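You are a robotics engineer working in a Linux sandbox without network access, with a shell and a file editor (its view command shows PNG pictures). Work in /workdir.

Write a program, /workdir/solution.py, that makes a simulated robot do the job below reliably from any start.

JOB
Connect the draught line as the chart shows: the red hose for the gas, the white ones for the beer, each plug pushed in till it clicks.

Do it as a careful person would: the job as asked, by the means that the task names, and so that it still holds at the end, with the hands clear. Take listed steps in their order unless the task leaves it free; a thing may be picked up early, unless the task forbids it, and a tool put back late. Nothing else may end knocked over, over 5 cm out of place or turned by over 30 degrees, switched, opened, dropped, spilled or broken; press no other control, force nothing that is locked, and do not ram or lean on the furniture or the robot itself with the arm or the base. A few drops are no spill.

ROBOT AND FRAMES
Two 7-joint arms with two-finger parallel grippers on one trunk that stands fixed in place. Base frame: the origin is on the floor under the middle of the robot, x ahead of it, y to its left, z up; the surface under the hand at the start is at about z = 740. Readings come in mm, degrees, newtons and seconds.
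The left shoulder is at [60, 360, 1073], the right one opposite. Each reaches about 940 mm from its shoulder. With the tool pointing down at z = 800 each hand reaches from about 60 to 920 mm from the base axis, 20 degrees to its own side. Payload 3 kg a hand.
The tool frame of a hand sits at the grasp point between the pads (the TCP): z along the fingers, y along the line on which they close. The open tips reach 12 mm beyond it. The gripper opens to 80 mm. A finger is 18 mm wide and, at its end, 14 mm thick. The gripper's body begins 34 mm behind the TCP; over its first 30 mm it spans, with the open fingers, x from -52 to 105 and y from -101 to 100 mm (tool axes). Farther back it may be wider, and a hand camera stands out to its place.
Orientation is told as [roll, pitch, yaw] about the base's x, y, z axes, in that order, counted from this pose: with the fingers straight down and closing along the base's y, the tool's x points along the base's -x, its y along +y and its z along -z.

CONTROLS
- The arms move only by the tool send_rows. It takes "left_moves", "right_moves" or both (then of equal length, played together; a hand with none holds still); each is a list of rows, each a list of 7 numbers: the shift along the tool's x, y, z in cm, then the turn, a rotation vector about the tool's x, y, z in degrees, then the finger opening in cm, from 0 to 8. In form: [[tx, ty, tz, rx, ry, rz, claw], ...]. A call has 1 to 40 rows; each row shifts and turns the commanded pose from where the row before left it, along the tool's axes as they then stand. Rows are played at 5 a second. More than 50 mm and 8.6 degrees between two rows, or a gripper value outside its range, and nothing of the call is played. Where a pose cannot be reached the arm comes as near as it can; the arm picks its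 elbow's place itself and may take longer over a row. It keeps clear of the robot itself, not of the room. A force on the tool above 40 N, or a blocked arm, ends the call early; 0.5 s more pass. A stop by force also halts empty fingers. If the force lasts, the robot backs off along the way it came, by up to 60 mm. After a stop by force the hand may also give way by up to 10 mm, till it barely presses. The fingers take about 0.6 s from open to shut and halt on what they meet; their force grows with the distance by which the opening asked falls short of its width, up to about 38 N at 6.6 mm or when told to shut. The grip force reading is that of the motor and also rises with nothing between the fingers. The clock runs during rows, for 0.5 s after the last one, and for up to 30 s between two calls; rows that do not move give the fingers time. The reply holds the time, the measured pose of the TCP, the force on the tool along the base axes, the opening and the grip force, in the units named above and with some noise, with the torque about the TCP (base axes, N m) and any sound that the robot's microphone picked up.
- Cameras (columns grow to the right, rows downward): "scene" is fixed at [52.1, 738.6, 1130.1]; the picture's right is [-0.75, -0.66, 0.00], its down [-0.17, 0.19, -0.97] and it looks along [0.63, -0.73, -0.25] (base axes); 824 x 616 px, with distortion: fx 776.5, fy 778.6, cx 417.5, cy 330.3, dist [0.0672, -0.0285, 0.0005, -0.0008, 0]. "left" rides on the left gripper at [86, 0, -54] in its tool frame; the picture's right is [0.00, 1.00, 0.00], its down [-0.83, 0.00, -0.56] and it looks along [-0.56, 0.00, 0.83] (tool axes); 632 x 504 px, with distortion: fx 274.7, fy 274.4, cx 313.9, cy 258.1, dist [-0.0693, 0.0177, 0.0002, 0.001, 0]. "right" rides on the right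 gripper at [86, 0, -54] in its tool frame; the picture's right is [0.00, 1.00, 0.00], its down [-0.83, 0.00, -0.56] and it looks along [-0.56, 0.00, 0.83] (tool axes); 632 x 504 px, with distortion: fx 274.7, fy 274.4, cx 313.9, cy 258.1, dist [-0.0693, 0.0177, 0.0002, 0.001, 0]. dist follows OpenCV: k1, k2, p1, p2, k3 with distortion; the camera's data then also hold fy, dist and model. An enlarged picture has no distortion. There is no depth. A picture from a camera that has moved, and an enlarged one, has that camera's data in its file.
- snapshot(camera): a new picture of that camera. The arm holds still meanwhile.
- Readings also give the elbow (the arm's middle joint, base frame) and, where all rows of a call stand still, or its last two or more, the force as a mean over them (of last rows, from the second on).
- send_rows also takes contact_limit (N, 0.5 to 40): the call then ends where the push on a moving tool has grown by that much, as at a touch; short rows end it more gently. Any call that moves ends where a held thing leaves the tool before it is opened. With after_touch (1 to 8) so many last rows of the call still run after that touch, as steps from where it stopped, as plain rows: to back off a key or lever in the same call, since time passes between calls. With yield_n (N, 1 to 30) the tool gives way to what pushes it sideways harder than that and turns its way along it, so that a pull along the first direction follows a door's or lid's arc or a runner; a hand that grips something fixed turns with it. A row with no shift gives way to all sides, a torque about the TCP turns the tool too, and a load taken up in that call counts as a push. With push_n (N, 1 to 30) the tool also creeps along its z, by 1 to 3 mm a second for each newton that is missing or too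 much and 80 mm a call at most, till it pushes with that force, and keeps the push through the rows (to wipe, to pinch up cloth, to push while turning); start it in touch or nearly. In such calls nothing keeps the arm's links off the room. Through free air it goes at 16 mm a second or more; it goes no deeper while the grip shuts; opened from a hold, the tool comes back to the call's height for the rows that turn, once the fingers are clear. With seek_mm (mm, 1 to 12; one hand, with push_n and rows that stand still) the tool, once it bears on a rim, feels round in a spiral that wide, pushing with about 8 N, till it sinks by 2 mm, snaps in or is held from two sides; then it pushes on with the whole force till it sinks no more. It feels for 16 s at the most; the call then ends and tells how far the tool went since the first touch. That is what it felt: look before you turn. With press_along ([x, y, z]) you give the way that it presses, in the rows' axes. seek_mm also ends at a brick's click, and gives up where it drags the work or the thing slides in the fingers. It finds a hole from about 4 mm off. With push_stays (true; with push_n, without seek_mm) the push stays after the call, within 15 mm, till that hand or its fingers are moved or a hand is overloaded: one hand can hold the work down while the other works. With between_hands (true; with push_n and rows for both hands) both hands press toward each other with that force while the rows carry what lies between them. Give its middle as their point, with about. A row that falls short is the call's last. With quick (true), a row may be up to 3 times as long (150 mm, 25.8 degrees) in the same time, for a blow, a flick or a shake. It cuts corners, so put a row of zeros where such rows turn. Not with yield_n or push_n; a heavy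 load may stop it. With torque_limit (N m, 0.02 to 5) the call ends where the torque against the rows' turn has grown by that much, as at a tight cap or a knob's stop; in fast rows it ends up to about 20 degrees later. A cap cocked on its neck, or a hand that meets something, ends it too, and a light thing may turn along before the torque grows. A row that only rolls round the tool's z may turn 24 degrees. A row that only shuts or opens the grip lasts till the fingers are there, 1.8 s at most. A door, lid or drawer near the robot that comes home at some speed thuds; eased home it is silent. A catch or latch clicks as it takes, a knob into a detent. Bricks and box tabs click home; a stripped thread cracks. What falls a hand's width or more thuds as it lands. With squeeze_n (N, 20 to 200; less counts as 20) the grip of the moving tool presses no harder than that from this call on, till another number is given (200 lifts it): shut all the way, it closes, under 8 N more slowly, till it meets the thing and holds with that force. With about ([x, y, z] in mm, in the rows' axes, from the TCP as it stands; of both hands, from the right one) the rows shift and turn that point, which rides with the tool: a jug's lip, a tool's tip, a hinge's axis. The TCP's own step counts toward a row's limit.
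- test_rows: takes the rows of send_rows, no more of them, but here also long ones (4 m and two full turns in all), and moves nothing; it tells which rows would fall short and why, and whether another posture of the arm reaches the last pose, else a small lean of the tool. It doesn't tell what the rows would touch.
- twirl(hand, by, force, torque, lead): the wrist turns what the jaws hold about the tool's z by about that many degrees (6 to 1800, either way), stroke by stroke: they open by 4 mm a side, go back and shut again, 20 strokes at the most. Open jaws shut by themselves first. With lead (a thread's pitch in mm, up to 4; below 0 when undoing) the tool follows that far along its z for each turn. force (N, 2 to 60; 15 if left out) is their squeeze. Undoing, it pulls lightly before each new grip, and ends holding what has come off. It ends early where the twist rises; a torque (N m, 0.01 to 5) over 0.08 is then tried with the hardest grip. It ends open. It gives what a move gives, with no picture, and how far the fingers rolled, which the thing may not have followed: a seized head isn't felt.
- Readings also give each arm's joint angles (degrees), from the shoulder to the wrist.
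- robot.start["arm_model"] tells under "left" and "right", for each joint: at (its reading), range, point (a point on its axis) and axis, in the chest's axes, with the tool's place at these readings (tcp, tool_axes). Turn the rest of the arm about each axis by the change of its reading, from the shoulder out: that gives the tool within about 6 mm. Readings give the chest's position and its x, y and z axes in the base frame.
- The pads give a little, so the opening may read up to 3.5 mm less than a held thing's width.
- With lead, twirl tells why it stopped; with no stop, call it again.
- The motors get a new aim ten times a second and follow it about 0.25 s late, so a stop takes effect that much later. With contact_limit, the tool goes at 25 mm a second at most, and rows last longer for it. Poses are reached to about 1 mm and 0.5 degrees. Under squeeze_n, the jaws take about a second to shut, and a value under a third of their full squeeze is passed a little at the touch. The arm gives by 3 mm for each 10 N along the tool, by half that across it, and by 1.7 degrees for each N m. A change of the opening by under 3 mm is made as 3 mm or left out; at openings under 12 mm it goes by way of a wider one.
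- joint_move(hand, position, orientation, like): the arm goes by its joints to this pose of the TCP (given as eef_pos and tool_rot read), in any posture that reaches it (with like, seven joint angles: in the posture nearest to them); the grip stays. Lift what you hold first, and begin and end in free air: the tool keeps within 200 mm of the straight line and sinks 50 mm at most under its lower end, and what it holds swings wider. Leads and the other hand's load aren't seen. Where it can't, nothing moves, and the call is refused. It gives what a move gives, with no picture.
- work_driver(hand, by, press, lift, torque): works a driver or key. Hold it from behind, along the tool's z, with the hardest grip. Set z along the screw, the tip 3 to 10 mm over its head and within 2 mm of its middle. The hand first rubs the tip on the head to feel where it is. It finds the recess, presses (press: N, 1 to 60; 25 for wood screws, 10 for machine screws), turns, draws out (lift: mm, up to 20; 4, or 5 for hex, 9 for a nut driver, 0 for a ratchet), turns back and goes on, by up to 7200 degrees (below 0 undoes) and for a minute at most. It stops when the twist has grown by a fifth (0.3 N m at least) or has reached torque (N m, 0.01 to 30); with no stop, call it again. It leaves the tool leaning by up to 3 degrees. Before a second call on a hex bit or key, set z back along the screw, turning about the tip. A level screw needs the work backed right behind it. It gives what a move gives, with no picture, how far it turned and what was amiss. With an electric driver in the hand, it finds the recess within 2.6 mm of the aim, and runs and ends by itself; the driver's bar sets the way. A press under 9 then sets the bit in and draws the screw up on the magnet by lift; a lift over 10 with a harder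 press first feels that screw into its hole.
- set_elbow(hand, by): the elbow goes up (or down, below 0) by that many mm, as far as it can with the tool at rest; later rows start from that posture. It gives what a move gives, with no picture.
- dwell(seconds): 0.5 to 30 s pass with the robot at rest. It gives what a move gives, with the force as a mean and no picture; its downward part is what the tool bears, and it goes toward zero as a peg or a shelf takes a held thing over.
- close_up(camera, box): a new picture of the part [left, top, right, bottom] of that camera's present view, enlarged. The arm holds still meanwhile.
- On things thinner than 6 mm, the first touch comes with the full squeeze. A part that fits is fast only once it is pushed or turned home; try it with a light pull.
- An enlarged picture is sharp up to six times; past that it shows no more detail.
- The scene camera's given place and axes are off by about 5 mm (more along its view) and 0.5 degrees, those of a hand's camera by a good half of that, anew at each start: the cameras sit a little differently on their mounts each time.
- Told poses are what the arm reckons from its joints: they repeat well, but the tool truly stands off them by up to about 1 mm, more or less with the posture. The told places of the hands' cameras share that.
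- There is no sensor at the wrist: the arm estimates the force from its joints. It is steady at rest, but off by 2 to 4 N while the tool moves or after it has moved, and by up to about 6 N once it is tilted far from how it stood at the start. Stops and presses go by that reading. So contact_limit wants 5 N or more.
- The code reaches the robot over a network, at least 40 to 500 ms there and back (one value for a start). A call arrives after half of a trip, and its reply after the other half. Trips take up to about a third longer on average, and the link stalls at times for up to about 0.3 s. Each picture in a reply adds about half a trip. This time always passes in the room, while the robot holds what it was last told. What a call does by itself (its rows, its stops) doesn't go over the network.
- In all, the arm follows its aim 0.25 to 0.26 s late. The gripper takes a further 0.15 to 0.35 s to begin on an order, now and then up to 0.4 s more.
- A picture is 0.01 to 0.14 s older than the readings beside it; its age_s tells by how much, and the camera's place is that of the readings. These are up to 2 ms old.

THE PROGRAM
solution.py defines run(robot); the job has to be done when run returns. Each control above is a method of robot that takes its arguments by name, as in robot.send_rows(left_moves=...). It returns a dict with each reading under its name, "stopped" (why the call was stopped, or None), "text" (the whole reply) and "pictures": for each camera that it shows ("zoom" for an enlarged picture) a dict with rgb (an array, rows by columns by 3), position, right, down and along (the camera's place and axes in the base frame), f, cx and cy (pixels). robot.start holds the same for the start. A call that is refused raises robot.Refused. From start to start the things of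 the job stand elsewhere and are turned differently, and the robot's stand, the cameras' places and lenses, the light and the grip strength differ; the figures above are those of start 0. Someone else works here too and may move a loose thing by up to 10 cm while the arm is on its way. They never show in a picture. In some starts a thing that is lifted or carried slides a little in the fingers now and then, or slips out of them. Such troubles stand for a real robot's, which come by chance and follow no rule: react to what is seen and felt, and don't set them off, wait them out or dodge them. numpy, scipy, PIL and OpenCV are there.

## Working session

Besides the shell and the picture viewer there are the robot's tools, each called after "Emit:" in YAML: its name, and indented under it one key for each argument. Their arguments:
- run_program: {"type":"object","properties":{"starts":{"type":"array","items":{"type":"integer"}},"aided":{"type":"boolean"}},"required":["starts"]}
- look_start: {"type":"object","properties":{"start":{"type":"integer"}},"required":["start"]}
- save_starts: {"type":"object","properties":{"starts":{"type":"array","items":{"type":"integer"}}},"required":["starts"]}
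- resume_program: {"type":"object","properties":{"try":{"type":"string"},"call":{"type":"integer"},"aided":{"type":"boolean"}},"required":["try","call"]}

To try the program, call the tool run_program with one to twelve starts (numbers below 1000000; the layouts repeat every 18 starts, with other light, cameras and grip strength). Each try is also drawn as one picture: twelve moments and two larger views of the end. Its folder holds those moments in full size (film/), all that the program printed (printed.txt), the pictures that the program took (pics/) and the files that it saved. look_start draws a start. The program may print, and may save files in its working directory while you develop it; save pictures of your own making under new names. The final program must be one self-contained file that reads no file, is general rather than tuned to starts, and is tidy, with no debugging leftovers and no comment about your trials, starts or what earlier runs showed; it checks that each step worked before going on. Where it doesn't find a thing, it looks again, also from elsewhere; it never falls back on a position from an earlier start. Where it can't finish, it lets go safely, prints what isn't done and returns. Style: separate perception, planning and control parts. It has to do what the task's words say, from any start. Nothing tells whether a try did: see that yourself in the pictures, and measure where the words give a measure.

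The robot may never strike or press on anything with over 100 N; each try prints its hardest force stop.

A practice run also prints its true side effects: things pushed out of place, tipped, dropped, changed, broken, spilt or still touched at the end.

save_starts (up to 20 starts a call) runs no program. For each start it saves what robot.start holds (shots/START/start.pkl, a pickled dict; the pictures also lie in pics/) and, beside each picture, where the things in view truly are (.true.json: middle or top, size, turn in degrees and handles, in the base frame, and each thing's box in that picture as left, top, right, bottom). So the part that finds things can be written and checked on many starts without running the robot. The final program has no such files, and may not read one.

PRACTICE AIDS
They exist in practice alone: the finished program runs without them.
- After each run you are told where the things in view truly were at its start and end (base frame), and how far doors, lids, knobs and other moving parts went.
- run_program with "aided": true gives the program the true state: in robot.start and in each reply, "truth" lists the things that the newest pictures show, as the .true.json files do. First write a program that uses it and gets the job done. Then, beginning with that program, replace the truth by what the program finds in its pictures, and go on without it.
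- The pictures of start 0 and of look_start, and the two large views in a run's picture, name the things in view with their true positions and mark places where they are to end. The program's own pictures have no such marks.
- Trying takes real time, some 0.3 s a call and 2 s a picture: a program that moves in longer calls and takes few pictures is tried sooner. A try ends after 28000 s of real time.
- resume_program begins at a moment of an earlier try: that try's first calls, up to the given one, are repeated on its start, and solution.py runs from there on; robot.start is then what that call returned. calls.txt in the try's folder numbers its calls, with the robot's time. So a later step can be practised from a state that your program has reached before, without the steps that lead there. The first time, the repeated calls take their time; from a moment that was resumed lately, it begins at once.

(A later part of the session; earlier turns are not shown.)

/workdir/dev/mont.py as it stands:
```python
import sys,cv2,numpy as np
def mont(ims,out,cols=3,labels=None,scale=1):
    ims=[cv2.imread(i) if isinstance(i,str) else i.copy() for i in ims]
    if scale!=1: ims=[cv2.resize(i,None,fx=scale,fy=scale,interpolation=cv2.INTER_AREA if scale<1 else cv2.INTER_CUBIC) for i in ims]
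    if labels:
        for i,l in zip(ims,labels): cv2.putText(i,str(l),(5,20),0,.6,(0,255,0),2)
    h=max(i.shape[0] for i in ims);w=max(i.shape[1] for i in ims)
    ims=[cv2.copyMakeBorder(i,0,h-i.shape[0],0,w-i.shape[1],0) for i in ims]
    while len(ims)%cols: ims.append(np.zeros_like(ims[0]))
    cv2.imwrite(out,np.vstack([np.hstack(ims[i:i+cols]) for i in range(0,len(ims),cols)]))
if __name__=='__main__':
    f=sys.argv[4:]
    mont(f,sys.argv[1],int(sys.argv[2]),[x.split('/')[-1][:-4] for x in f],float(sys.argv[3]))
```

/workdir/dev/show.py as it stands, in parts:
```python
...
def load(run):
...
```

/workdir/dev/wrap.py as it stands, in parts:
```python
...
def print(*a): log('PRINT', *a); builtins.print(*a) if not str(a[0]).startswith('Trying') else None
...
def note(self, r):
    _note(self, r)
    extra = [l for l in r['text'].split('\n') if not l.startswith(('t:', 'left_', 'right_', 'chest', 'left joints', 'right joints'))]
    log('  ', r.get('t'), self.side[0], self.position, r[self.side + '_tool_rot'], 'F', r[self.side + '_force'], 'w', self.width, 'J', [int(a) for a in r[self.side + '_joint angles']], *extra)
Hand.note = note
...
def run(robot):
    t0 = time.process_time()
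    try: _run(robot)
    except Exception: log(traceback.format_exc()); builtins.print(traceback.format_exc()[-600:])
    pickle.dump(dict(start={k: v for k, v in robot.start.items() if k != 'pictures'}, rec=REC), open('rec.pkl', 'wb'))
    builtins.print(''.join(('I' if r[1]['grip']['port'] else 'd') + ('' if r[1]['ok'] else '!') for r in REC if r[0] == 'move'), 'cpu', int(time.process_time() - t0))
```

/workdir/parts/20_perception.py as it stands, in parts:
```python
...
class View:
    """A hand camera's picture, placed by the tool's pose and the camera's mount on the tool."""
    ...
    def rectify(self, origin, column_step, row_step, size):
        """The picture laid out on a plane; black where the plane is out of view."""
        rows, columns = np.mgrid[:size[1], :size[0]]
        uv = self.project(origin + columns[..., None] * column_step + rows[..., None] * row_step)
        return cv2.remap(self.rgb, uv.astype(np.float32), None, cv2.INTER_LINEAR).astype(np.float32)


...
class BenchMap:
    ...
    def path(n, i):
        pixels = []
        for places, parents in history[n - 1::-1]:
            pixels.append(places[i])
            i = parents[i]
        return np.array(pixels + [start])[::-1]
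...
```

View /workdir/start0/pics/000_scene.png

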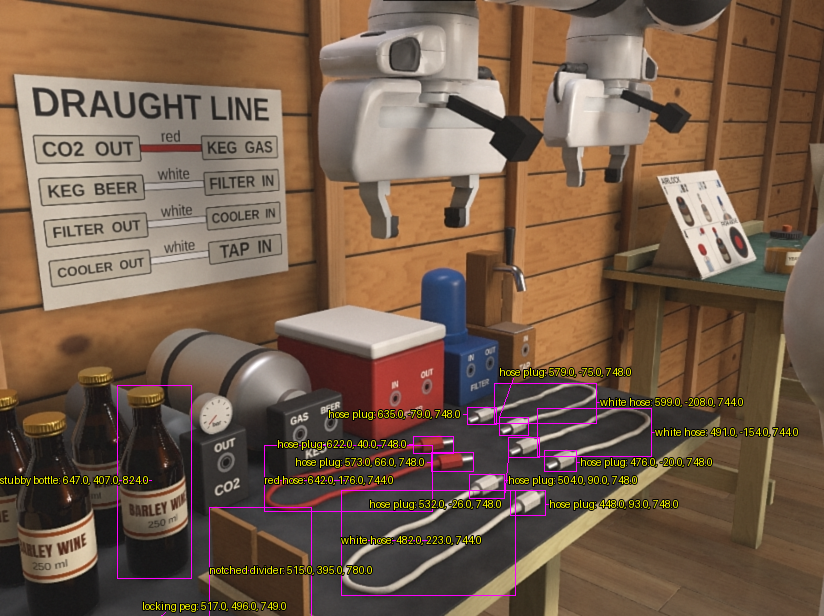

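```bash
cd /workdir && sed -n 236,275p parts/30_planning.py; ls runs; for r in runs/010_*; do echo $r; grep -E "^(MOVE|PRINT)" $r/log.txt | cut -c1-130 | head -40; done
```

```text
    return BENCH_Z + 0.9 + FINGER_TIP * np.cos(np.radians(tilt)) + FINGER_HALF_WIDTH * np.sin(np.radians(tilt))


def plug_hold(port):
    """Tilt of the hand and the TCP's distance behind the plug's middle; the tall cooler needs more room."""
    return (30.0, 13.0) if port.startswith("COOLER") else (25.0, 6.0)


def path_poses(controls, tilt, roll, carry, steps=STEPS):
    """Places, axes and yaws of the TCP along curves: it rises at once and rolls in the second half."""
    t = np.linspace(0, 1, steps + 1)[1:]
    track = np.stack([(1 - t) ** 3, 3 * t * (1 - t) ** 2, 3 * t * t * (1 - t), t ** 3], axis=1) @ controls
    tilt, roll, carry = (np.asarray(v)[..., None] for v in (tilt, roll, carry))
    height = np.broadcast_to(floor_height(tilt) + carry, track.shape[:-1])
    return (np.concatenate([track[..., :2], height[..., None]], axis=-1),
            hand_axes(track[..., 2], tilt, roll * ramp(t, 0.25, 0.7)), track[..., 2])


def socket_pose(socket, port, roll, depth):
    """Pose of the TCP with the stem of the plug that it holds `depth` deep in the socket."""
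    tilt, back = plug_hold(port)
    above = floor_height(tilt) - BENCH_Z - PLUG_RADIUS
    up = Rotation.from_euler("x", roll, degrees=True).apply(Z)
    return socket + above * up + (depth - PLUG_TIP - back) * X, hand_axes(0.0, tilt, roll)


def roll_for(scene, port):
    """The least roll with which the hand has room at a socket, or None."""
    return next((roll for roll in (0.0, 15.0, -15.0, 28.0, -28.0)
                 if scene.firm_gap(*socket_pose(scene.sockets[port], port, roll, 16.0), face=False) > 3), None)


def shortfall(gap, wanted, least):
    """A small cost for less room than is wanted, a large one for less than is needed."""
    return 0.5 * ramp(gap, wanted, least) + (gap < least) * (BLOCKED / 2 + (least - gap) / 20)


def strain_cost(strain):
    return 0.8 * np.minimum(strain, 1) ** 2 + (strain > 1) * (BLOCKED / 2 + 0.5 * strain)

002_start0
003_start0
004_start0
005_start0
006_start0
007_start1
007_start2
007_start3
008_start10
008_start11
008_start14
008_start17
008_start6
008_start7
009_start0
010_start0
010_start11
010_start6
010_start7
runs/010_start0
MOVE red right None link 21 [575.6  68.2  63.5] cost 1.98 1.00 [558.3  46.6 108.8]
MOVE white right COOLER OUT link 21 [579.1 -92.4  84.5] cost 1.94 0.06 [606.2 -26.7   0. ]
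MOVE white left None link 14 [503.1 -84.   -5.1] cost 1.61 1.00 [424.9 -87.7 -42.4]
MOVE red left None link 0 [558.3  43.5 -90. ] cost 2.72 1.00 [ 550.4   47.4 -107. ]
MOVE red left CO2 OUT link 21 [553.2  50.5 -97.5] cost 4.03 0.00 [613. 296.   0.]
MOVE white left None link 2 [451.4 153.1 -91.1] cost 3.52 1.00 [457.5 116.7 -83.5]
MOVE white right COOLER IN link 0 [472.9 -32.8  77. ] cost 4.13 0.00 [606.   36.7   0. ]
MOVE white right None link 13 [515.9 -23.8 182.9] cost 3.28 1.21 [483.8 -53.3  95.3]
MOVE white left FILTER OUT link 21 [ 534.7 -222.1  -79. ] cost 1.99 0.20 [ 613.2 -173.5    0. ]
MOVE white right None link 18 [ 428.8 -115.2   97.7] cost 3.83 1.00 [ 466.5 -124.8  119.9]
MOVE white left KEG BEER link 0 [512.   66.1 -86. ] cost 3.99 0.00 [613.2 151.3   0. ]
MOVE white left FILTER IN link 21 [460.2  57.7 -86. ] cost 3.52 1.50 [ 613.  -126.3    0. ]
MOVE white left None link 19 [ 476.7 -144.   -64.9] cost 3.61 1.00 [ 489.6 -130.5  -64.3]
MOVE white right None link 19 [ 491.8 -133.3  118.6] cost 6.16 1.00 [ 461.2 -133.4  131.6]
MOVE white right None link 19 [ 465.  -132.4  112.8] cost 6.10 1.00 [ 478.7 -137.6  120. ]
MOVE white left None link 11 [ 437.4   15.2 -138.8] cost 5.73 1.00 [ 440.8   10.2 -155.7]
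MOVE white right None link 19 [ 484.4 -142.5  116. ] cost 6.46 1.00 [ 487.  -127.4  117.7]
MOVE white left None link 20 [ 499.9 -147.1  -84.7] cost 9.19 1.21 [ 491.5 -148.7  -58.6]
MOVE white right None link 13 [425.5 -15.6  95.6] cost 8.03 1.00 [430.3   9.7  90.3]
MOVE white right None link 21 [ 505.  -160.2  139.5] cost 10.72 1.21 [ 483.8 -152.   104. ]
MOVE white left None link 17 [454.6 -52.4 -32.3] cost 13.95 1.38 [ 468.7 -158.1   38.7]
MOVE white left None link 13 [ 466.9 -124.2  -39.9] cost 8.27 1.00 [ 479.9 -179.1 -101.7]
PRINT Trying anew: the fingers are 0 mm apart, not 6
MOVE white right None link 13 [ 466.4 -125.4  142.4] cost 8.28 1.00 [ 460.5 -174.8   77.1]
PRINT Trying anew: the hose is not where it was
MOVE white right None link 14 [ 487.1 -135.3  -18.3] cost 8.69 1.00 [ 435.3 -166.9  -78.8]
PRINT Trying anew: the hose is not where it was
MOVE white left None link 14 [ 488.4 -135.9  -15.6] cost 8.31 1.00 [ 436.4 -140.9  -78.1]
PRINT Trying anew: the hose is not where it was
MOVE white right None link 14 [ 489.6 -137.   166.8] cost 8.35 1.00 [ 484.9 -190.7  107.2]
PRINT Trying anew: the hose is not where it was
MOVE white right None link 14 [ 488.4 -136.3  139.5] cost 8.51 1.21 [ 465.3 -147.5   81.1]
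PRINT Trying anew: the hose is not where it was
MOVE white left None link 15 [ 509.3 -140.6  -11. ] cost 8.37 1.03 [ 493.1 -221.4  -48.6]
PRINT Trying anew: the hose is not where it was
MOVE white right None link 15 [ 508.7 -141.2   -9.3] cost 8.46 1.06 [ 453.7 -193.8  -54.4]
PRINT Trying anew: the hose is not where it was
MOVE white left None link 14 [ 485.3 -134.9  -65.8] cost 8.64 1.38 [ 470.1 -141.4  -97.9]
PRINT Trying anew: the hose is not where it was
MOVE white left None link 10 [ 452.1  -70.6 -140.8] cost 8.61 1.21 [ 544.2  -91.4 -153.1]
runs/010_start11
MOVE white right COOLER IN link 21 [ 660.6 -115.6   86. ] cost 2.01 0.00 [706.2 -12.3   0. ]
MOVE white left None link 16 [644.4 -59.4  -2.5] cost 1.11 1.00 [611.4 -64.8 -68. ]
MOVE white right FILTER OUT link 21 [ 677.  -161.1  -56. ] cost 0.76 0.04 [ 713.2 -222.8    0. ]
MOVE red left None link 17 [633.9  95.3 -73.1] cost 1.16 1.00 [ 637.5   54.7 -121.6]
MOVE red left None link 12 [687.8 153.   25.3] cost 1.73 1.00 [698.3 162.4  25.5]
MOVE white left None link 20 [ 644.9  164.1 -133.1] cost 3.25 1.00 [ 640.   148.1 -156.9]
MOVE red left CO2 OUT link 21 [ 597.4   -6.4 -124. ] cost 3.99 0.00 [713.2 246.8   0. ]
MOVE white left None link 20 [637.2 149.   25.7] cost 2.08 1.00 [662.9 189.8 -23.4]
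PRINT Trying anew: the hose is not where it was
MOVE white left None link 0 [605.9 133.5  26. ] cost 2.11 1.00 [612.2 176.5 -10.9]
PRINT Trying anew: the hose is not where it was
MOVE white left None link 1 [ 637.8  149.4 -152.7] cost 2.23 1.00 [ 650.4  138.2 -133.6]
MOVE white left None link 21 [ 625.6  113.4 -137. ] cost 2.61 1.00 [ 632.6  122.5 -130.1]
PRINT Trying anew: the carry was cut short
MOVE white left KEG BEER link 0 [ 578.3  176.4 -148. ] cost 3.92 0.00 [713.2 101.5   0. ]
MOVE white left None link 7 [641.6 153.4 -54.3] cost 3.52 1.00 [632.5 170.3 -91.7]
MOVE white left None link 13 [634.9 173.7 -35.5] cost 16.63 1.00 [598.3 145.  -16.2]
MOVE white right None link 8 [ 614.1 -327.8   37.4] cost 8.84 1.38 [ 562.9 -266.8  -23. ]
PRINT Trying anew: the fingers met something
MOVE white right None link 15 [ 564.5 -279.5   76. ] cost 5.54 1.00 [ 604.9 -246.2   51.9]
MOVE white right COOLER OUT link 0 [ 657.6 -126.8   64. ] cost 3.94 0.00 [706.  -76.8   0. ]
MOVE white right None link 14 [ 648.7 -134.   177.9] cost 3.46 1.38 [ 546.1 -158.8  113.9]
PRINT Trying anew: the fingers met something
MOVE white right None link 15 [ 665.1 -117.7   52.5] cost 3.75 1.32 [ 507.2 -144.6  -36.5]
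PRINT Trying anew: the carry was cut short
MOVE white right COOLER IN link 21 [687.8 -31.9  50.5] cost 1.38 0.40 [706.  -12.9   0. ]
PRINT Trying anew: the plug has moved or does not lie flat
MOVE white left COOLER IN link 21 [687.8 -30.9  50.5] cost 1.54 0.54 [706.  -12.9   0. ]
PRINT Trying anew: the plug has moved or does not lie flat
MOVE white left None link 13 [ 564.5 -151.7   18.7] cost 2.71 1.21 [ 549.7 -216.7   34.8]
MOVE white right None link 11 [ 546.8 -254.3  117.9] cost 4.51 1.00 [ 571.7 -325.9  144.6]
MOVE white right COOLER IN link 21 [572.5 -67.3  80.5] cost 2.78 1.56 [706.  -12.9   0. ]
MOVE white right None link 18 [ 689.6 -170.6  -13.9] cost 4.70 1.00 [ 534.  -250.5  -31.5]
MOVE white right None link 18 [ 696.6 -141.7    3. ] cost 4.31 1.00 [ 626.4 -159.7  -46.8]
MOVE white right TAP IN link 21 [ 672.4 -214.6  -50.5] cost 3.01 0.00 [ 713.  -319.3    0. ]
MOVE white right None link 13 [537.6 -57.5 112.4] cost 5.86 1.00 [550.2 -55.2 101.5]
MOVE white right None link 14 [555.4 -76.6 113.5] cost 7.01 1.00 [559.3 -91.2 117.9]
MOVE white right None link 15 [ 567.2 -109.2  116.3] cost 5.82 1.00 [585.1 -83.9 143. ]
MOVE white right None link 15 [568.4 -87.8 144.2] cost 6.72 1.21 [ 535.6 -116.5  154.2]
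MOVE white right None link 12 [528.7   5.5  54.3] cost 7.52 1.21 [536.6  51.2  67.7]
runs/010_start6
MOVE white left None link 0 [553.9  -6.2 -35. ] cost 1.49 1.28 [493.   39.1 -79.2]
MOVE red right None link 21 [531.8  71.4 123.5] cost 2.03 1.00 [486.8 114.6 114.1]
MOVE white right COOLER IN link 21 [493.8  33.3 107. ] cost 2.20 0.00 [555.7  86.8   0. ]
MOVE white right None link 12 [434.1 122.1 133.4] cost 1.65 1.00 [408.  164.1  79. ]
MOVE red left None link 10 [425.9 304.1  28.9] cost 2.90 1.00 [395.6 278.5   3.4]
MOVE white right COOLER OUT link 0 [374.6 -43.9 110.5] cost 3.56 0.00 [556.6  23.3   0. ]
MOVE white left None link 14 [458.4 -26.    2.8] cost 1.91 1.00 [403.7 -65.4 -43.9]
MOVE white left None link 9 [ 420.3   48.8 -189.6] cost 2.74 1.00 [ 419.8   28.2 -191.1]
PRINT Trying anew: the fingers are 0 mm apart, not 6
MOVE white left None link 12 [ 363.8   21.6 -116.9] cost 2.78 1.00 [ 420.6  -42.7 -113.3]
PRINT Trying anew: the hose is not where it was
MOVE white left None link 9 [419.9  45.6  -5.1] cost 2.82 1.00 [430.5  21.3   5.2]
PRINT Trying anew: the hose is not where it was
MOVE white right None link 12 [363.7  20.6  63.3] cost 2.83 1.00 [392.7   4.  115.7]
PRINT Trying anew: the hose is not where it was
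MOVE white left None link 9 [418.7  44.1 -33.5] cost 2.98 1.21 [442.2 -26.7 -32.6]
PRINT Trying anew: the hose is not where it was
MOVE white left None link 12 [ 363.8   20.7 -141.8] cost 3.06 1.21 [ 387.6  -87.9 -108.8]
PRINT Trying anew: the fingers are 0 mm apart, not 6
MOVE white left None link 4 [524.  310.1 -62.6] cost 4.07 1.00 [504.3 244.9 -42.9]
MOVE white left None link 9 [423.   63.3 -16.5] cost 3.84 1.00 [462.5 102.9 -63.2]
PRINT Trying anew: the hose is not where it was
MOVE white right None link 9 [423.4  64.1 165.7] cost 3.91 1.00 [472.1  97.5 136.5]
PRINT Trying anew: the fingers are 0 mm apart, not 6
MOVE white right None link 8 [443.1  55.8 162.5] cost 3.95 1.00 [469.2  77.3  87.3]
PRINT Trying anew: the fingers are 0 mm apart, not 6
MOVE white right None link 9 [367.4 293.3  89.6] cost 4.50 1.00 [373.3 311.2  55.7]
MOVE white left FILTER IN link 21 [ 416.   117.4 -101.5] cost 5.19 0.02 [562.7 -76.3   0. ]
PRINT Trying anew: the plug has moved or does not lie flat
MOVE white right None link 18 [419.4 192.5 107.8] cost 4.73 1.00 [428.8 202.2 113.3]
PRINT Trying anew: the fingers met something
MOVE white left None link 7 [458.3 301.7 -39.3] cost 4.94 1.00 [479.2 307.9 -38.2]
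MOVE white left None link 8 [444.4  57.7 -20.6] cost 6.26 1.00 [453.    0.6 -24.9]
PRINT Trying anew: the fingers are 0 mm apart, not 6
MOVE white left None link 20 [ 432.3  155.2 -101.8] cost 5.49 1.00 [462.3 159.1 -95.9]
MOVE white left KEG BEER link 0 [459.2 130.2 -99.5] cost 4.82 0.00 [563.6 201.5   0. ]
PRINT Trying anew: the plug has moved or does not lie flat
MOVE white left KEG BEER link 0 [458.9 130.5 -99.5] cost 6.86 2.00 [563.6 201.5   0. ]
PRINT Trying anew: the plug has moved or does not lie flat
MOVE white left None link 5 [522.8 287.  -50.8] cost 6.25 1.00 [523.4 254.6 -48.2]
runs/010_start7
MOVE red left None link 11 [665.7 346.4  -8.5] cost 1.38 1.21 [659.9 322.2  -6.2]
MOVE white right COOLER IN link 0 [617.4  25.9  67.5] cost 2.08 0.18 [655.2 137.4   0. ]
MOVE white right None link 18 [646.8  21.3  -3. ] cost 1.60 1.00 [619.5 -31.2 -14.2]
MOVE red left None link 20 [ 560.3  166.9 -116.6] cost 2.59 1.00 [ 556.5  208.  -139.2]
MOVE white left None link 10 [508.7  91.7  19.9] cost 3.67 1.38 [499.3 144.9  15.9]
PRINT Trying anew: the fingers met something
MOVE white right None link 18 [623.9 -11.7 150.5] cost 3.31 1.00 [554.2 -13.  160.3]
MOVE white right FILTER OUT link 21 [666.7 -35.3 -39.5] cost 0.94 0.22 [662.8 -73.8   0. ]
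PRINT Trying anew: the plug has moved or does not lie flat
MOVE white left FILTER OUT link 21 [668.  -38.1 -39.5] cost 1.00 0.29 [662.8 -73.8   0. ]
PRINT Trying anew: the plug has moved or does not lie flat
MOVE white left FILTER OUT link 21 [666.4 -36.6 -39.5] cost 2.95 2.24 [662.2 -73.4   0. ]
PRINT Trying anew: the plug has moved or does not lie flat
MOVE white right FILTER OUT link 21 [667.4 -37.6 -39.5] cost 2.99 2.29 [662.2 -73.4   0. ]
PRINT Trying anew: the plug has moved or does not lie flat
MOVE red left CO2 OUT link 21 [ 535.3  189.3 -138.5] cost 3.76 0.00 [662.8 395.9   0. ]
MOVE white right None link 13 [521.2  68.4 -29.9] cost 2.69 1.23 [519.7 152.9 -34.9]
MOVE white left FILTER OUT link 21 [657.8  33.3 -39.5] cost 1.89 0.35 [662.8 -73.8   0. ]
PRINT Trying anew: the plug has moved or does not lie flat
MOVE white right FILTER OUT link 21 [656.7  33.1 -43.5] cost 1.42 0.49 [662.2 -73.4   0. ]
PRINT Trying anew: the plug has moved or does not lie flat
MOVE white left FILTER OUT link 21 [658.2  32.9 -39.5] cost 3.26 2.35 [662.8 -73.8   0. ]
PRINT Trying anew: the plug has moved or does not lie flat
MOVE white right FILTER OUT link 21 [657.6  33.  -41.5] cost 3.36 2.43 [662.2 -73.4   0. ]
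PRINT Trying anew: the plug has moved or does not lie flat
MOVE white right COOLER OUT link 0 [544.5  49.5  80.5] cost 3.45 0.00 [655.8  73.    0. ]
MOVE white right None link 17 [615.2  24.5  -3. ] cost 3.31 1.00 [549.2 -24.4 -36. ]
MOVE white left None link 16 [549.2   0.1 -60.2] cost 4.07 1.00 [518.4  -2.6 -50.5]
MOVE white left KEG BEER link 21 [559.5 290.5 -64. ] cost 4.52 0.00 [662.2 251.3   0. ]
PRINT Trying anew: the plug has moved or does not lie flat
MOVE white left KEG BEER link 0 [509.6 262.5 -63.5] cost 5.28 0.00 [662.2 251.3   0. ]
PRINT Trying anew: the plug has moved or does not lie flat
MOVE white left None link 3 [523.1 354.6 -54.3] cost 4.89 1.00 [565.  326.2 -68.8]
MOVE white left KEG BEER link 21 [586. 255. -73.] cost 5.09 0.00 [662.2 251.3   0. ]
PRINT Trying anew: the plug has moved or does not lie flat
MOVE white left KEG BEER link 0 [510.2 230.9 -78.5] cost 5.25 0.00 [662.2 251.3   0. ]
MOVE white right None link 11 [504.6 136.4  97.5] cost 3.48 1.00 [504.8 217.4  14.5]
MOVE white right None link 19 [556.3 -58.7 112.5] cost 5.26 1.00 [599.6 -38.8 107.1]
MOVE white left FILTER OUT link 21 [539.7   0.7 -80.5] cost 4.84 3.63 [662.8 -73.8   0. ]
PRINT Trying anew: the fingers met something
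```

```bash
cd /workdir && export OMP_NUM_THREADS=1; ls shots/0 shots/0/pics; python3 - <<'E'
import json,glob
SH={0:(0,0),1:(-50,-50),2:(0,50),3:(50,50),4:(0,-50),5:(100,100),6:(-50,50),7:(50,100),8:(50,-50),9:(100,0),10:(100,50),11:(100,-50),12:(50,50),13:(100,-50),14:(100,100),15:(100,50),16:(100,0),17:(-50,0)}
d=json.load(open(glob.glob('shots/0/pics/*scene*.true.json')[0]))
print(json.dumps(d)[:1200])
E
```

```text
shots/0:
pics
start.pkl

shots/0/pics:
000_left.json
000_left.png
000_left.true.json
000_right.json
000_right.png
000_right.true.json
000_scene.json
000_scene.png
000_scene.true.json
{"time_s": 0.0, "things": [{"name": "red hose", "centre": [642.0, 176.0, 744.0], "corners": [[639.0, 266.0, 743.0], [584.0, 87.0, 748.0], [634.0, 62.0, 748.0], [683.0, 248.0, 743.0]], "top_z": 749.0, "box": [264, 445, 432, 511]}, {"name": "hose plug", "centre": [573.0, 66.0, 748.0], "size": [17.0, 17.0, 53.0], "yaw": -22.0, "tilt": 90, "foot_top_z": [740.0, 757.0], "box": [431, 452, 473, 471]}, {"name": "hose plug", "centre": [622.0, 40.0, 748.0], "size": [17.0, 17.0, 53.0], "yaw": -19.0, "tilt": 90, "foot_top_z": [740.0, 757.0], "box": [413, 436, 453, 453]}, {"name": "white hose", "centre": [482.0, 223.0, 744.0], "corners": [[461.0, 312.0, 743.0], [450.0, 117.0, 748.0], [506.0, 114.0, 748.0], [498.0, 315.0, 743.0]], "top_z": 749.0, "box": [341, 490, 515, 595]}, {"name": "hose plug", "centre": [448.0, 93.0, 748.0], "size": [17.0, 17.0, 53.0], "yaw": 1.0, "tilt": 90, "foot_top_z": [740.0, 757.0], "box": [510, 490, 545, 515]}, {"name": "hose plug", "centre": [504.0, 90.0, 748.0], "size": [17.0, 17.0, 53.0], "yaw": 1.0, "tilt": 90, "foot_top_z": [740.0, 757.0], "box": [469, 474, 504, 498]}, {"name": "white hose", "centre": [599.0, -208.0, 744.0], "corners": [[578.0, -99.0, 748.0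], [57
```

```bash
cd /workdir && export OMP_NUM_THREADS=1; cat dev/t8.py | head -30; python3 - <<'E'
import json,glob
SH={0:(0,0),1:(-50,-50),2:(0,50),3:(50,50),4:(0,-50),5:(100,100),6:(-50,50),7:(50,100),8:(50,-50),9:(100,0),10:(100,50),11:(100,-50),12:(50,50),13:(100,-50),14:(100,100),15:(100,50),16:(100,0),17:(-50,0)}
for s in range(18):
    T={}
    for f in glob.glob('shots/%d/pics/*.true.json'%s):
        for t in json.load(open(f))['things']:
            if 'hose' in t['name']: T[(t['name'],tuple(t['centre']))]=t
    dx,dy=SH[s]
    print(s,SH[s],' '.join('%s(%d,%d)'%(k[0][0].upper(),k[1][0]-dx,k[1][1]-dy) for k in sorted(T) if k[0]!='hose plug'),'|',' '.join('(%d,%d,%d)'%(k[1][0]-dx,k[1][1]-dy,T[k]['yaw']) for k in sorted(T,key=lambda k:(k[1][1]-dy>10,-k[1][0])) if k[0]=='hose plug'))
E
```

```text
exec(open('/workdir/dev/lib.py').read())
ims=[]
for f in sorted(glob.glob('runs/008*/data.pkl')):
    st=int(f.split('start')[1].split('/')[0]);dx,dy=SH[st];off=np.array([dx,dy,0])
    V=pickle.load(open(f,'rb'))['views'];t=time.time()
    M={s:np.array([86,0,-54.6,0,0,0]) for s in('left','right')}
    mk=lambda v:View(v['pic'],v['p'],v['R'],M[v['side']])
    g=find_filter(mk(V[0]))
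    S,M=measure_sockets({s:[mk(v) for v in V if v['tag']=='cal' and v['side']==s] for s in M},M,g[0])
    print(st,g-off[:2],S['left']['KEG GAS']-off,S['right']['FILTER OUT']-off,M['left'],M['right'],round(time.time()-t,1));t=time.time()
    fx=S['left']['KEG GAS'][0]
    b=BenchMap([mk(v) for v in V if v['tag']=='tile'],fx,(dy-380,dy+410));area=b.free_area()
    H=[];E=[]
    for c in('red','white'):
        e=find_plugs(b,c,[]);E+=e;H+=trace_hoses(b,c,e,area,[])
    print('   area',np.array(area)-[dx,dy,dy],'doubt',[round(e.doubt,1) for e in E],[(int(arc_lengths(h.points)[-1]),int(h.certainty)) for h in H],round(time.time()-t,1))
    ims.append(draw(b,H,E,area))
    tr=[np.array(t['centre']) for v in V if v['tag']=='survey' for t in v['truth'] if t['name']=='hose plug']
    PV=[mk(v) for v in V if v['tag']=='plug']
    for k,col in((0,'red'),(2,'white')):
        c0=tr[0 if k==0 else 6];e=min(E,key=lambda e:np.linalg.norm(e.centre-c0));t=time.time()
        c,a,q=fit_plug(PV[k:k+1],col,e.centre,e.yaw,6);c2,a2,q2=fit_plug(PV[k:k+2],col,c,yaw_of(a),2)
        F=np.array([heading(yaw_of(a)),heading(yaw_of(a)+90),Z])
        print('   ',col,F@(e.centre-c0),F@(c-c0),F@(c2-c0),np.array([e.yaw,yaw_of(a),yaw_of(a2),np.degrees(a2[2])]),(q*100).round(),(q2*100).round(),round(time.time()-t,1))
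mont(ims,'view/m.png',2)
0 (0, 0) R(642,176) W(482,223) W(491,-154) W(599,-208) | (635,-79,0) (579,-75,0) (532,-26,-2) (476,-20,-2) (622,40,-19) (573,66,-22) (504,90,1) (448,93,1)
1 (-50, -50) R(629,278) W(432,-213) W(499,289) W(638,-71) | (526,-117,-29) (479,-87,-30) (646,144,-1) (610,64,43) (590,149,-2) (564,32,40) (530,157,-6) (474,165,-8)
2 (0, 50) R(576,308) W(442,216) W(471,-135) W(513,-92) | (610,1,-28) (500,-3,-23) (439,-6,1) (622,200,20) (570,180,23) (562,34,-28) (501,95,18) (447,82,18)
3 (50, 50) R(527,293) W(511,-156) W(559,204) W(647,-249) | (667,-117,7) (612,-120,7) (497,-23,22) (443,-40,22) (609,186,32) (559,163,30) (522,78,-30) (471,103,-17)
4 (0, -50) R(580,255) W(484,200) W(506,-143) W(655,-216) | (652,-78,38) (603,-106,36) (501,-9,18) (447,-22,18) (651,141,23) (598,122,23) (513,68,4) (457,68,4)
5 (100, 100) R(618,220) W(457,183) W(534,-171) W(570,-251) | (665,-153,137) (593,-115,-169) (533,-36,18) (464,-53,22) (608,86,-13) (555,102,-13) (503,56,12) (447,49,11)
6 (-50, 50) R(531,142) W(489,-218) W(527,290) W(654,-164) | (649,-26,37) (600,-54,35) (488,-84,16) (433,-95,16) (628,50,39) (584,165,-6) (582,18,38) (519,169,-92)
7 (50, 100) R(629,156) W(438,284) W(493,-195) W(548,-189) | (617,-75,158) (574,-58,-157) (511,-65,12) (468,-63,7) (659,25,4) (603,24,4) (515,173,27) (463,152,27)
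8 (50, -50) R(551,225) W(440,223) W(527,-119) W(622,-153) | (661,-24,-1) (605,-19,-1) (623,112,24) (571,93,24) (556,12,3) (504,104,20) (500,13,4) (450,89,20)
9 (100, 0) R(613,257) W(449,247) W(466,-158) W(660,-205) | (663,-66,39) (618,-98,41) (511,-32,-4) (456,-24,-4) (625,124,-4) (569,131,-4) (516,131,22) (463,113,22)
10 (100, 50) R(622,229) W(500,197) W(584,-186) W(585,-231) | (666,-127,-53) (624,-102,-40) (523,-66,49) (476,-105,-49) (628,95,-6) (572,104,-6) (496,62,-9) (442,75,-10)
11 (100, -50) R(564,176) W(483,-235) W(580,302) W(584,-178) | (607,-44,6) (560,-49,3) (481,-103,168) (449,-116,-62) (609,50,21) (554,42,14) (517,183,-28) (475,219,-36)
12 (50, 50) R(563,287) W(449,-132) W(517,202) W(579,-149) | (643,-31,-13) (590,-15,-13) (482,-2,1) (426,0,2) (618,164,17) (564,152,18) (540,65,0) (488,86,-19)
13 (100, -50) R(553,150) W(454,267) W(455,-226) W(627,-244) | (660,-114,1) (604,-111,1) (510,-104,-9) (456,-92,-8) (630,40,27) (578,17,25) (497,145,-12) (461,131,20)
14 (100, 100) R(596,318) W(538,215) W(543,-244) W(606,-77) | (591,-119,12) (536,-110,-5) (643,206,5) (615,56,127) (588,202,15) (560,48,27) (513,81,-7) (463,106,-24)
15 (100, 50) R(547,231) W(496,302) W(515,-226) W(629,-250) | (663,-122,3) (602,-116,8) (520,-92,14) (464,-102,14) (613,114,21) (560,98,20) (509,175,-14) (453,181,171)
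16 (100, 0) R(654,225) W(465,-197) W(507,156) W(644,-126) | (643,10,24) (590,-6,23) (531,-81,-14) (477,-64,-13) (650,87,-17) (601,113,-24) (521,22,-2) (465,28,-3)
17 (-50, 0) R(636,163) W(463,-193) W(497,218) W(518,-176) | (619,-88,-28) (574,-53,-35) (496,-66,-89) (451,-58,0) (632,29,-10) (577,43,-11) (496,84,-9) (442,96,-9)
```

```bash
cd /workdir && export OMP_NUM_THREADS=1; cat > dev/t15.py <<'E'
exec(open('/workdir/dev/lib.py').read())
ims=[]
for s in range(18):
    st=pickle.load(open('shots/%d/start.pkl'%s,'rb'));dx,dy=SH[s]
    tot=0;w=1e-6
    for side in('left','right'):
        p=st['pictures'][side];v=View(p,np.array(p['position'],float),np.eye(3),np.zeros(6))
        im=v.rectify(np.array([720+dx,400+dy,745.]),-1.5*Y,-1.5*X,(500,225))
        sh=ndimage.distance_transform_edt(im.any(axis=2))[...,None]**4
        tot=tot+sh*im;w=w+sh
    im=np.clip(tot/w*1.3,0,255).astype(np.uint8)[:,:,::-1].copy()
    cv2.putText(im,str(s),(5,22),0,.8,(0,255,255),2);ims.append(im)
mont(ims,'view/m.png',3)
E
python3 dev/t15.py
```

```text
(no output)
```

View /workdir/view/m.png

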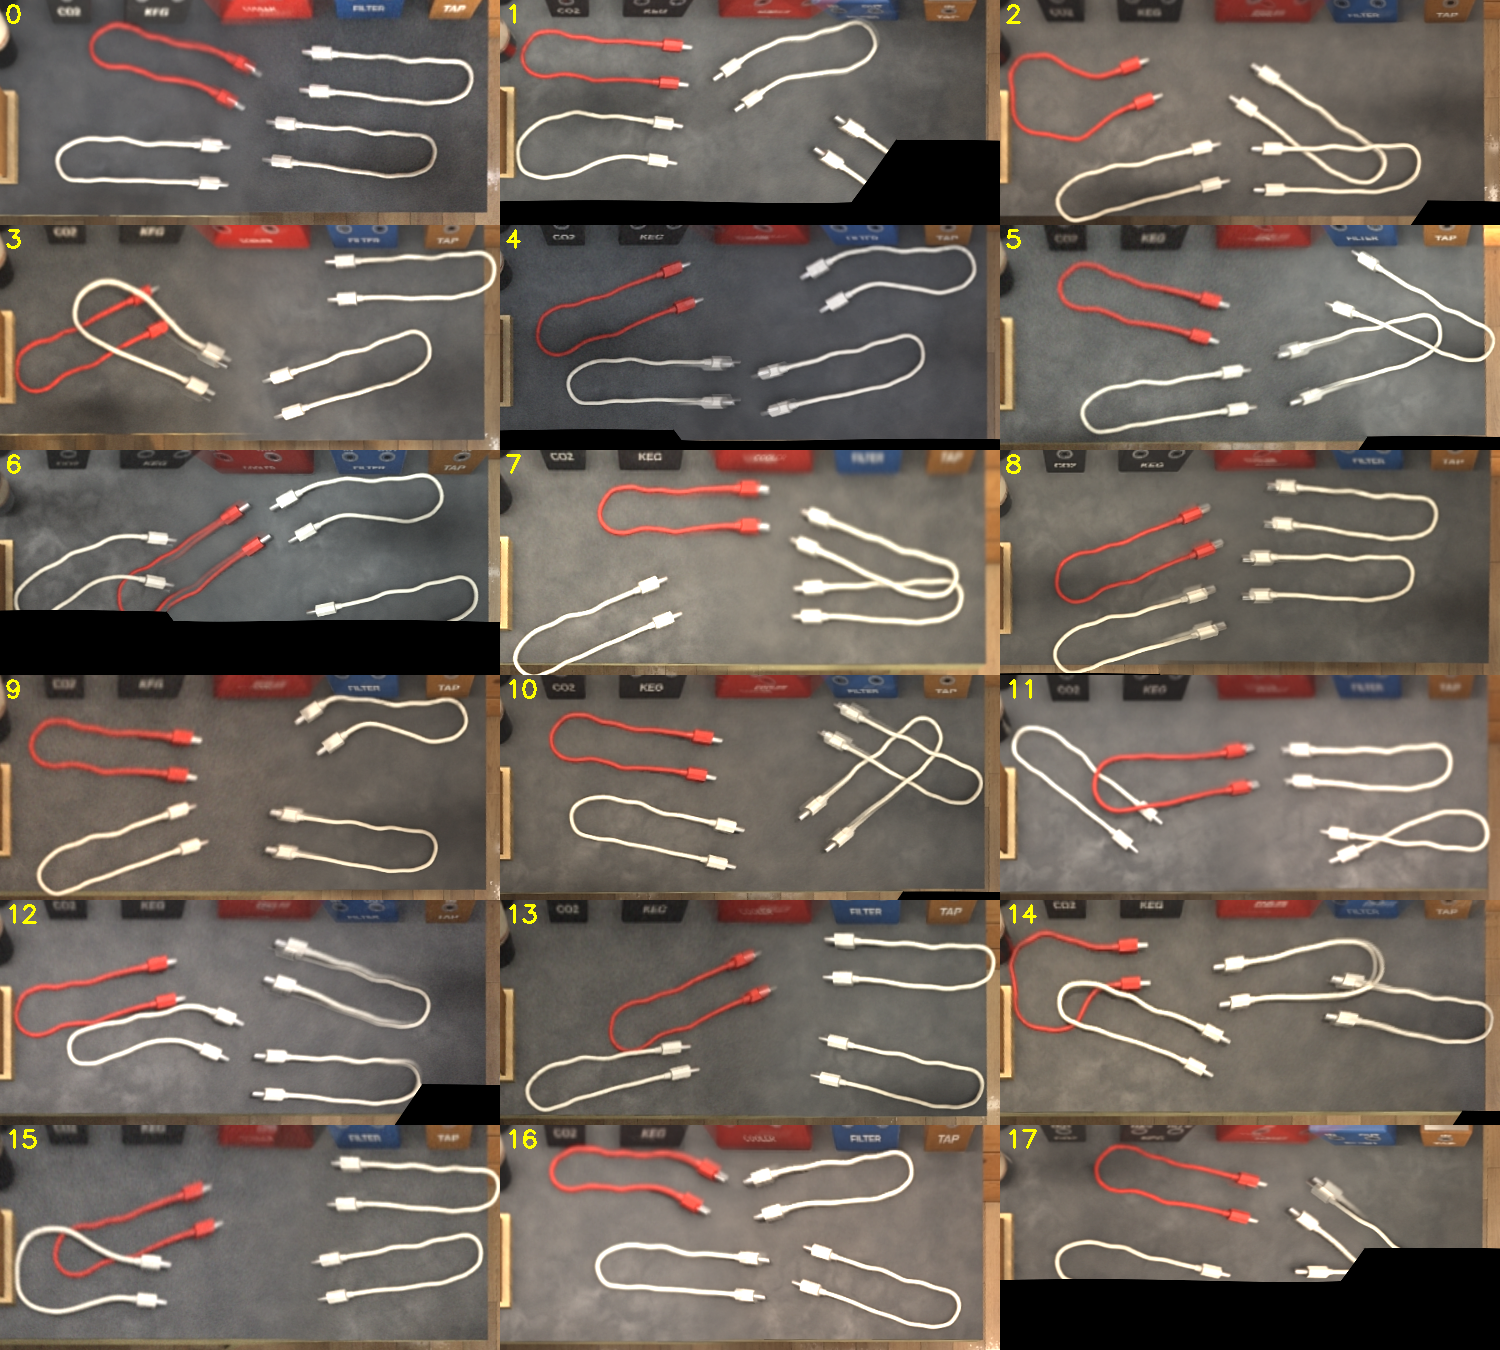

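```bash
cd /workdir && export OMP_NUM_THREADS=1; cat dev/mont.py; python3 - <<'E'
import sys;sys.path.insert(0,'dev')
from mont import mont
import cv2
ims=[cv2.resize(cv2.imread('runs/010_start7/pics/%d_zoom.png'%k),(400,320)) for k in(145,147,156,158)]
mont(ims,'view/m.png',4)
E
grep -h "FIT" runs/010_start7/log.txt | head -30; cat runs/010_start7/pics/147_zoom.json | head -c 900
```

```text
import sys,cv2,numpy as np
def mont(ims,out,cols=3,labels=None,scale=1):
    ims=[cv2.imread(i) if isinstance(i,str) else i.copy() for i in ims]
    if scale!=1: ims=[cv2.resize(i,None,fx=scale,fy=scale,interpolation=cv2.INTER_AREA if scale<1 else cv2.INTER_CUBIC) for i in ims]
    if labels:
        for i,l in zip(ims,labels): cv2.putText(i,str(l),(5,20),0,.6,(0,255,0),2)
    h=max(i.shape[0] for i in ims);w=max(i.shape[1] for i in ims)
    ims=[cv2.copyMakeBorder(i,0,h-i.shape[0],0,w-i.shape[1],0) for i in ims]
    while len(ims)%cols: ims.append(np.zeros_like(ims[0]))
    cv2.imwrite(out,np.vstack([np.hstack(ims[i:i+cols]) for i in range(0,len(ims),cols)]))
if __name__=='__main__':
    f=sys.argv[4:]
    mont(f,sys.argv[1],int(sys.argv[2]),[x.split('/')[-1][:-4] for x in f],float(sys.argv[3]))
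   FIT [623.1  41.2 748.3] 66.9 from [622.4  37.9 748.3] 67.5 q 0.93
   FIT [622.4  39.1 751.5] 67.1 from [623.1  41.2 748.3] 66.9 q 0.89
   FIT [672.  -40.5 748.3] -40.7 from [672.7 -40.9 748.3] -39.5 q 0.96
   FIT [671.6 -40.2 749.1] -40.6 from [672.  -40.5 748.3] -40.7 q 0.58
   FIT [671.7 -40.1 748.3] -40.7 from [672.7 -41.9 748.3] -39.5 q 0.97
   FIT [670.5 -39.3 750.6] -39.9 from [671.7 -40.1 748.3] -40.7 q 0.49
   FIT [671.7 -40.2 748.3] -40.5 from [671.  -40.4 748.3] -39.5 q 0.98
   FIT [671.  -39.8 749.6] -40.3 from [671.7 -40.2 748.3] -40.5 q 0.48
   FIT [672.  -40.4 748.3] -40.8 from [672.  -41.4 748.3] -39.5 q 0.96
   FIT [671.4 -39.9 749.5] -40.8 from [672.  -40.4 748.3] -40.8 q 0.58
   FIT [528.8 184.2 748.3] -139.2 from [530.8 185.3 748.3] -138.5 q 1.00
   FIT [529.3 184.2 748.9] -139.2 from [528.8 184.2 748.3] -139.2 q 0.78
   FIT [662.1  29.4 748.3] -40.1 from [662.7  28.6 748.3] -39.5 q 0.95
   FIT [661.6  29.7 749.1] -39.9 from [662.1  29.4 748.3] -40.1 q 0.43
   FIT [663.2  28.9 748.3] -40.0 from [663.1  29.  748.3] -43.5 q 0.95
   FIT [663.2  28.8 748.2] -40.1 from [663.2  28.9 748.3] -40.0 q 0.48
   FIT [662.3  29.4 748.3] -39.6 from [663.7  28.6 748.3] -39.5 q 0.96
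   FIT [661.5  29.8 749.6] -39.8 from [662.3  29.4 748.3] -39.6 q 0.41
   FIT [662.2  29.3 748.3] -40.1 from [662.1  29.  748.3] -41.5 q 0.95
   FIT [661.6  29.7 749.4] -40.2 from [662.2  29.3 748.3] -40.1 q 0.48
   FIT [546.3  64.6 748.3] 80.2 from [546.7  62.3 748.3] 80.5 q 0.96
   FIT [546.   63.9 749.1] 80.3 from [546.3  64.6 748.3] 80.2 q 0.96
   FIT [562.5 282.4 748.3] -61.5 from [561.9 286.  748.3] -64.0 q 0.94
   FIT [562.3 283.2 749.6] -61.5 from [562.5 282.4 748.3] -61.5 q 0.43
   FIT [513.3 254.  748.3] -63.9 from [512.3 257.2 748.3] -63.5 q 0.94
   FIT [512.9 254.6 749.3] -64.2 from [513.3 254.  748.3] -63.9 q 0.52
   FIT [587.8 246.7 748.3] -73.4 from [587.7 249.2 748.3] -73.0 q 0.94
   FIT [587.6 247.5 749.7] -73.6 from [587.8 246.7 748.3] -73.4 q 0.52
   FIT [511.9 220.3 748.3] -78.8 from [511.3 223.4 748.3] -78.5 q 0.94
   FIT [511.6 221.  749.8] -79.1 from [511.9 220.3 748.3] -78.8 q 0.82
{"position": [591.2, 29.5, 824.3], "right": [0.6526, 0.7577, 0.0021], "down": [0.3886, -0.3372, 0.8575], "along": [0.6504, -0.5588, -0.5145], "f": 989.9, "cx": 339.9, "cy": 369.9, "age_s": 0.026}
```

View /workdir/view/m.png

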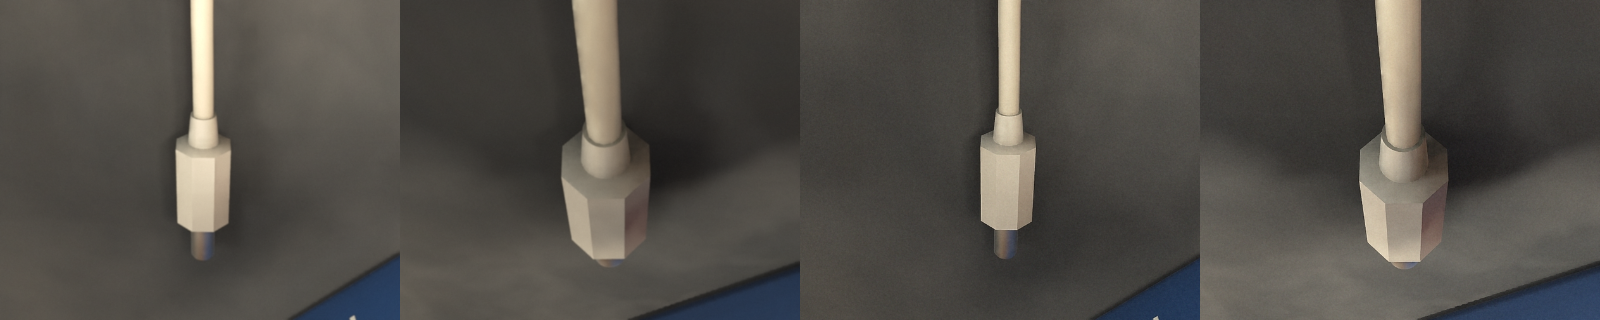

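```bash
cd /workdir && awk '/^MOVE white right COOLER OUT/{f=1} f{print; n++} n>17{exit}' runs/010_start0/log.txt | cut -c1-330; echo; grep -n -B3 -A6 "fall\|out of reach" runs/010_start0/log.txt | grep -c "reach"; grep -h "out of reach" runs/010*/log.txt | cut -c1-260 | head
```

```text
MOVE white right COOLER OUT link 21 [579.1 -92.4  84.5] cost 1.94 0.06 [606.2 -26.7   0. ]
   77.0 r [579.6 -92.4 990.2] [0.1, 0.0, 84.5] F [-1.8, 1.6, -0.8] w 25.8 J [23, 11, 3, 116, 0, 52, -56]
   78.3 r [579.4 -92.8 879.6] [0.1, 0.1, 84.5] F [-1.4, 0.5, -0.1] w 25.8 J [27, 21, 0, 120, 0, 38, -57]
   FIT [579.9 -76.5 748.3] 86.0 from [580.4 -78.8 748.3] 84.5 q 0.80
   80.1 r [579.5 -89.8 811.4] [0.0, -29.8, 85.9] F [0.4, -0.3, -0.5] w 25.8 J [-4, 33, 30, 124, 40, 17, -104]
   FIT [579.8 -76.7 748.8] 86.5 from [579.9 -76.5 748.3] 86.0 q 0.79
   83.3 r [578.9 -89.4 756.5] [0.1, -29.8, 86.4] F [-0.3, -0.7, 0.4] w 25.8 J [-4, 42, 30, 121, 39, 12, -107]
   84.7 r [578.8 -89.5 756.4] [0.1, -29.8, 86.4] F [-0.3, -0.8, 0.5] w 15.6 J [-4, 42, 30, 121, 39, 12, -107]
   89.5 r [606.4 -27.7 814.5] [0.1, -30.1, -0.2] F [1.7, -0.6, -1.6] w 15.6 J [34, 48, 11, 89, 119, -32, -89]
   90.5 r [628.2 -26.5 801.2] [0.0, -30.1, -0.1] F [2.4, -0.1, -0.8] w 15.6 J [34, 53, 10, 81, 124, -32, -96]
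   91.8 r [645.2 -26.6 800.5] [0.1, -30.1, -0.1] F [-0.9, -2.5, 1.3] w 15.6 J [36, 56, 4, 74, 135, -32, -107]
   95.8 r [660.5 -27.2 800.2] [0.0, -29.5, -0.1] F [-1.8, -2.4, 1.1] w 15.6 J [38, 60, -2, 65, 151, -33, -121] right hand out of reach, approached as far as the arm can: row 5 (row 5: joint 5, 6 at its end (1 is at the shoulder); short by 0.0 mm and 0.0 degrees) the right tool went since the first touch: [6.4, 0.0, 0.2] stopped 
   97.2 r [661.3 -27.3 800.3] [0.0, -29.5, -0.1] F [0.1, -1.0, -1.2] w 25.5 J [38, 60, -3, 65, 152, -33, -121]
   98.4 r [643.3 -27.  800.5] [0.1, -30.2, 0.0] F [2.2, -2.1, 2.3] w 25.5 J [42, 56, -6, 73, 151, -30, -117]
   99.8 r [643.  -27.1 800.3] [0.0, -30.2, 0.0] F [1.9, -2.4, 2.3] w 6.6 J [42, 56, -6, 72, 151, -30, -117]
   117.0 r [642.6 -27.  802.1] [-1.1, -30.2, 0.7] F [-5.7, -2.3, 8.3] w 4.8 J [39, 56, 0, 73, 142, -32, -111] the right tool went since the first touch: [-0.5, 0.0, 2.0]
   119.4 r [641.3 -26.3 803.4] [-1.2, -30.3, 0.8] F [2.1, -0.7, 1.9] w 25.8 J [39, 56, 0, 73, 141, -32, -111]
   120.8 r [620.2 -29.1 841.3] [0.1, -30.0, 0.1] F [1.2, -2.0, -1.4] w 25.8 J [40, 47, 0, 82, 141, -31, -109]

6
   95.8 r [660.5 -27.2 800.2] [0.0, -29.5, -0.1] F [-1.8, -2.4, 1.1] w 15.6 J [38, 60, -2, 65, 151, -33, -121] right hand out of reach, approached as far as the arm can: row 5 (row 5: joint 5, 6 at its end (1 is at the shoulder); short by 0.0 mm and 0.0 degree
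   122.0 r [619.4 -29.8 893.5] [0.4, -30.5, -0.1] F [1.1, -1.4, -1.7] w 25.8 J [48, 43, -14, 81, 163, -32, -127] right hand out of reach, approached as far as the arm can: row 2 (row 2: joint 5, 6 at its end (1 is at the shoulder); short by 22.0 mm and 0.0 deg
   122.8 r [618.5 -30.5 903. ] [0.8, -30.9, -0.3] F [-0.2, -2.7, -0.6] w 25.8 J [48, 42, -14, 82, 162, -32, -127] right hand out of reach, approached as far as the arm can: row 1 (row 1: joint 5, 6 at its end (1 is at the shoulder); short by 22.0 mm and 0.0 de
   215.2 l [652.8 278.5 833.1] [30.4, -21.6, -12.0] F [-0.4, -1.3, -0.9] w 25.5 J [45, 53, -32, 87, 162, -32, -144] left hand out of reach, approached as far as the arm can: row 4 (row 4: joint 5, 6 at its end (1 is at the shoulder); short by 7.0 mm and 1.0 de
   216.0 l [651.3 280.1 851. ] [30.5, -22.3, -12.5] F [0.6, -1.0, -1.1] w 25.5 J [46, 51, -32, 90, 161, -32, -144] left hand out of reach, approached as far as the arm can: row 1 (row 1: joint 5, 6 at its end (1 is at the shoulder); short by 20.0 mm and 1.0 de
   216.8 l [651.3 280.8 864.1] [30.5, -22.5, -12.6] F [0.1, -1.1, 0.0] w 25.5 J [47, 49, -34, 90, 163, -33, -147] left hand out of reach, approached as far as the arm can: row 1 (row 1: joint 5, 6 at its end (1 is at the shoulder); short by 22.0 mm and 0.0 deg
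   223.7 r [614.1  22.5 799.4] [0.3, -29.9, 0.1] F [-10.0, 0.6, 0.1] w 15.7 J [48, 59, -7, 68, 152, -33, -114] right hand out of reach, approached as far as the arm can: row 5 (row 5: joint 5, 6 at its end (1 is at the shoulder); short by 0.0 mm and 0.0 degree
   227.9 r [593.2  21.7 843.1] [0.3, -29.9, 0.2] F [0.8, -3.9, -2.1] w 25.5 J [53, 51, -14, 76, 161, -33, -119] right hand out of reach, approached as far as the arm can: row 1 (row 1: joint 5, 6 at its end (1 is at the shoulder); short by 37.0 mm and 0.0 degr
   228.7 r [592.6  20.4 855.4] [0.7, -30.3, 0.0] F [-0.3, -3.5, -1.0] w 25.5 J [53, 49, -14, 77, 160, -33, -119] right hand out of reach, approached as far as the arm can: row 1 (row 1: joint 5, 6 at its end (1 is at the shoulder); short by 24.0 mm and 0.0 deg
   970.7 l [573.1 327.6 976.6] [30.4, -22.3, -12.3] F [-2.6, 0.7, -1.4] w 26.3 J [65, 29, -53, 112, 162, -33, -154] left hand out of reach, approached as far as the arm can: row 4 (row 4: joint 5, 6 at its end (1 is at the shoulder); short by 14.0 mm and 1.0 d
```

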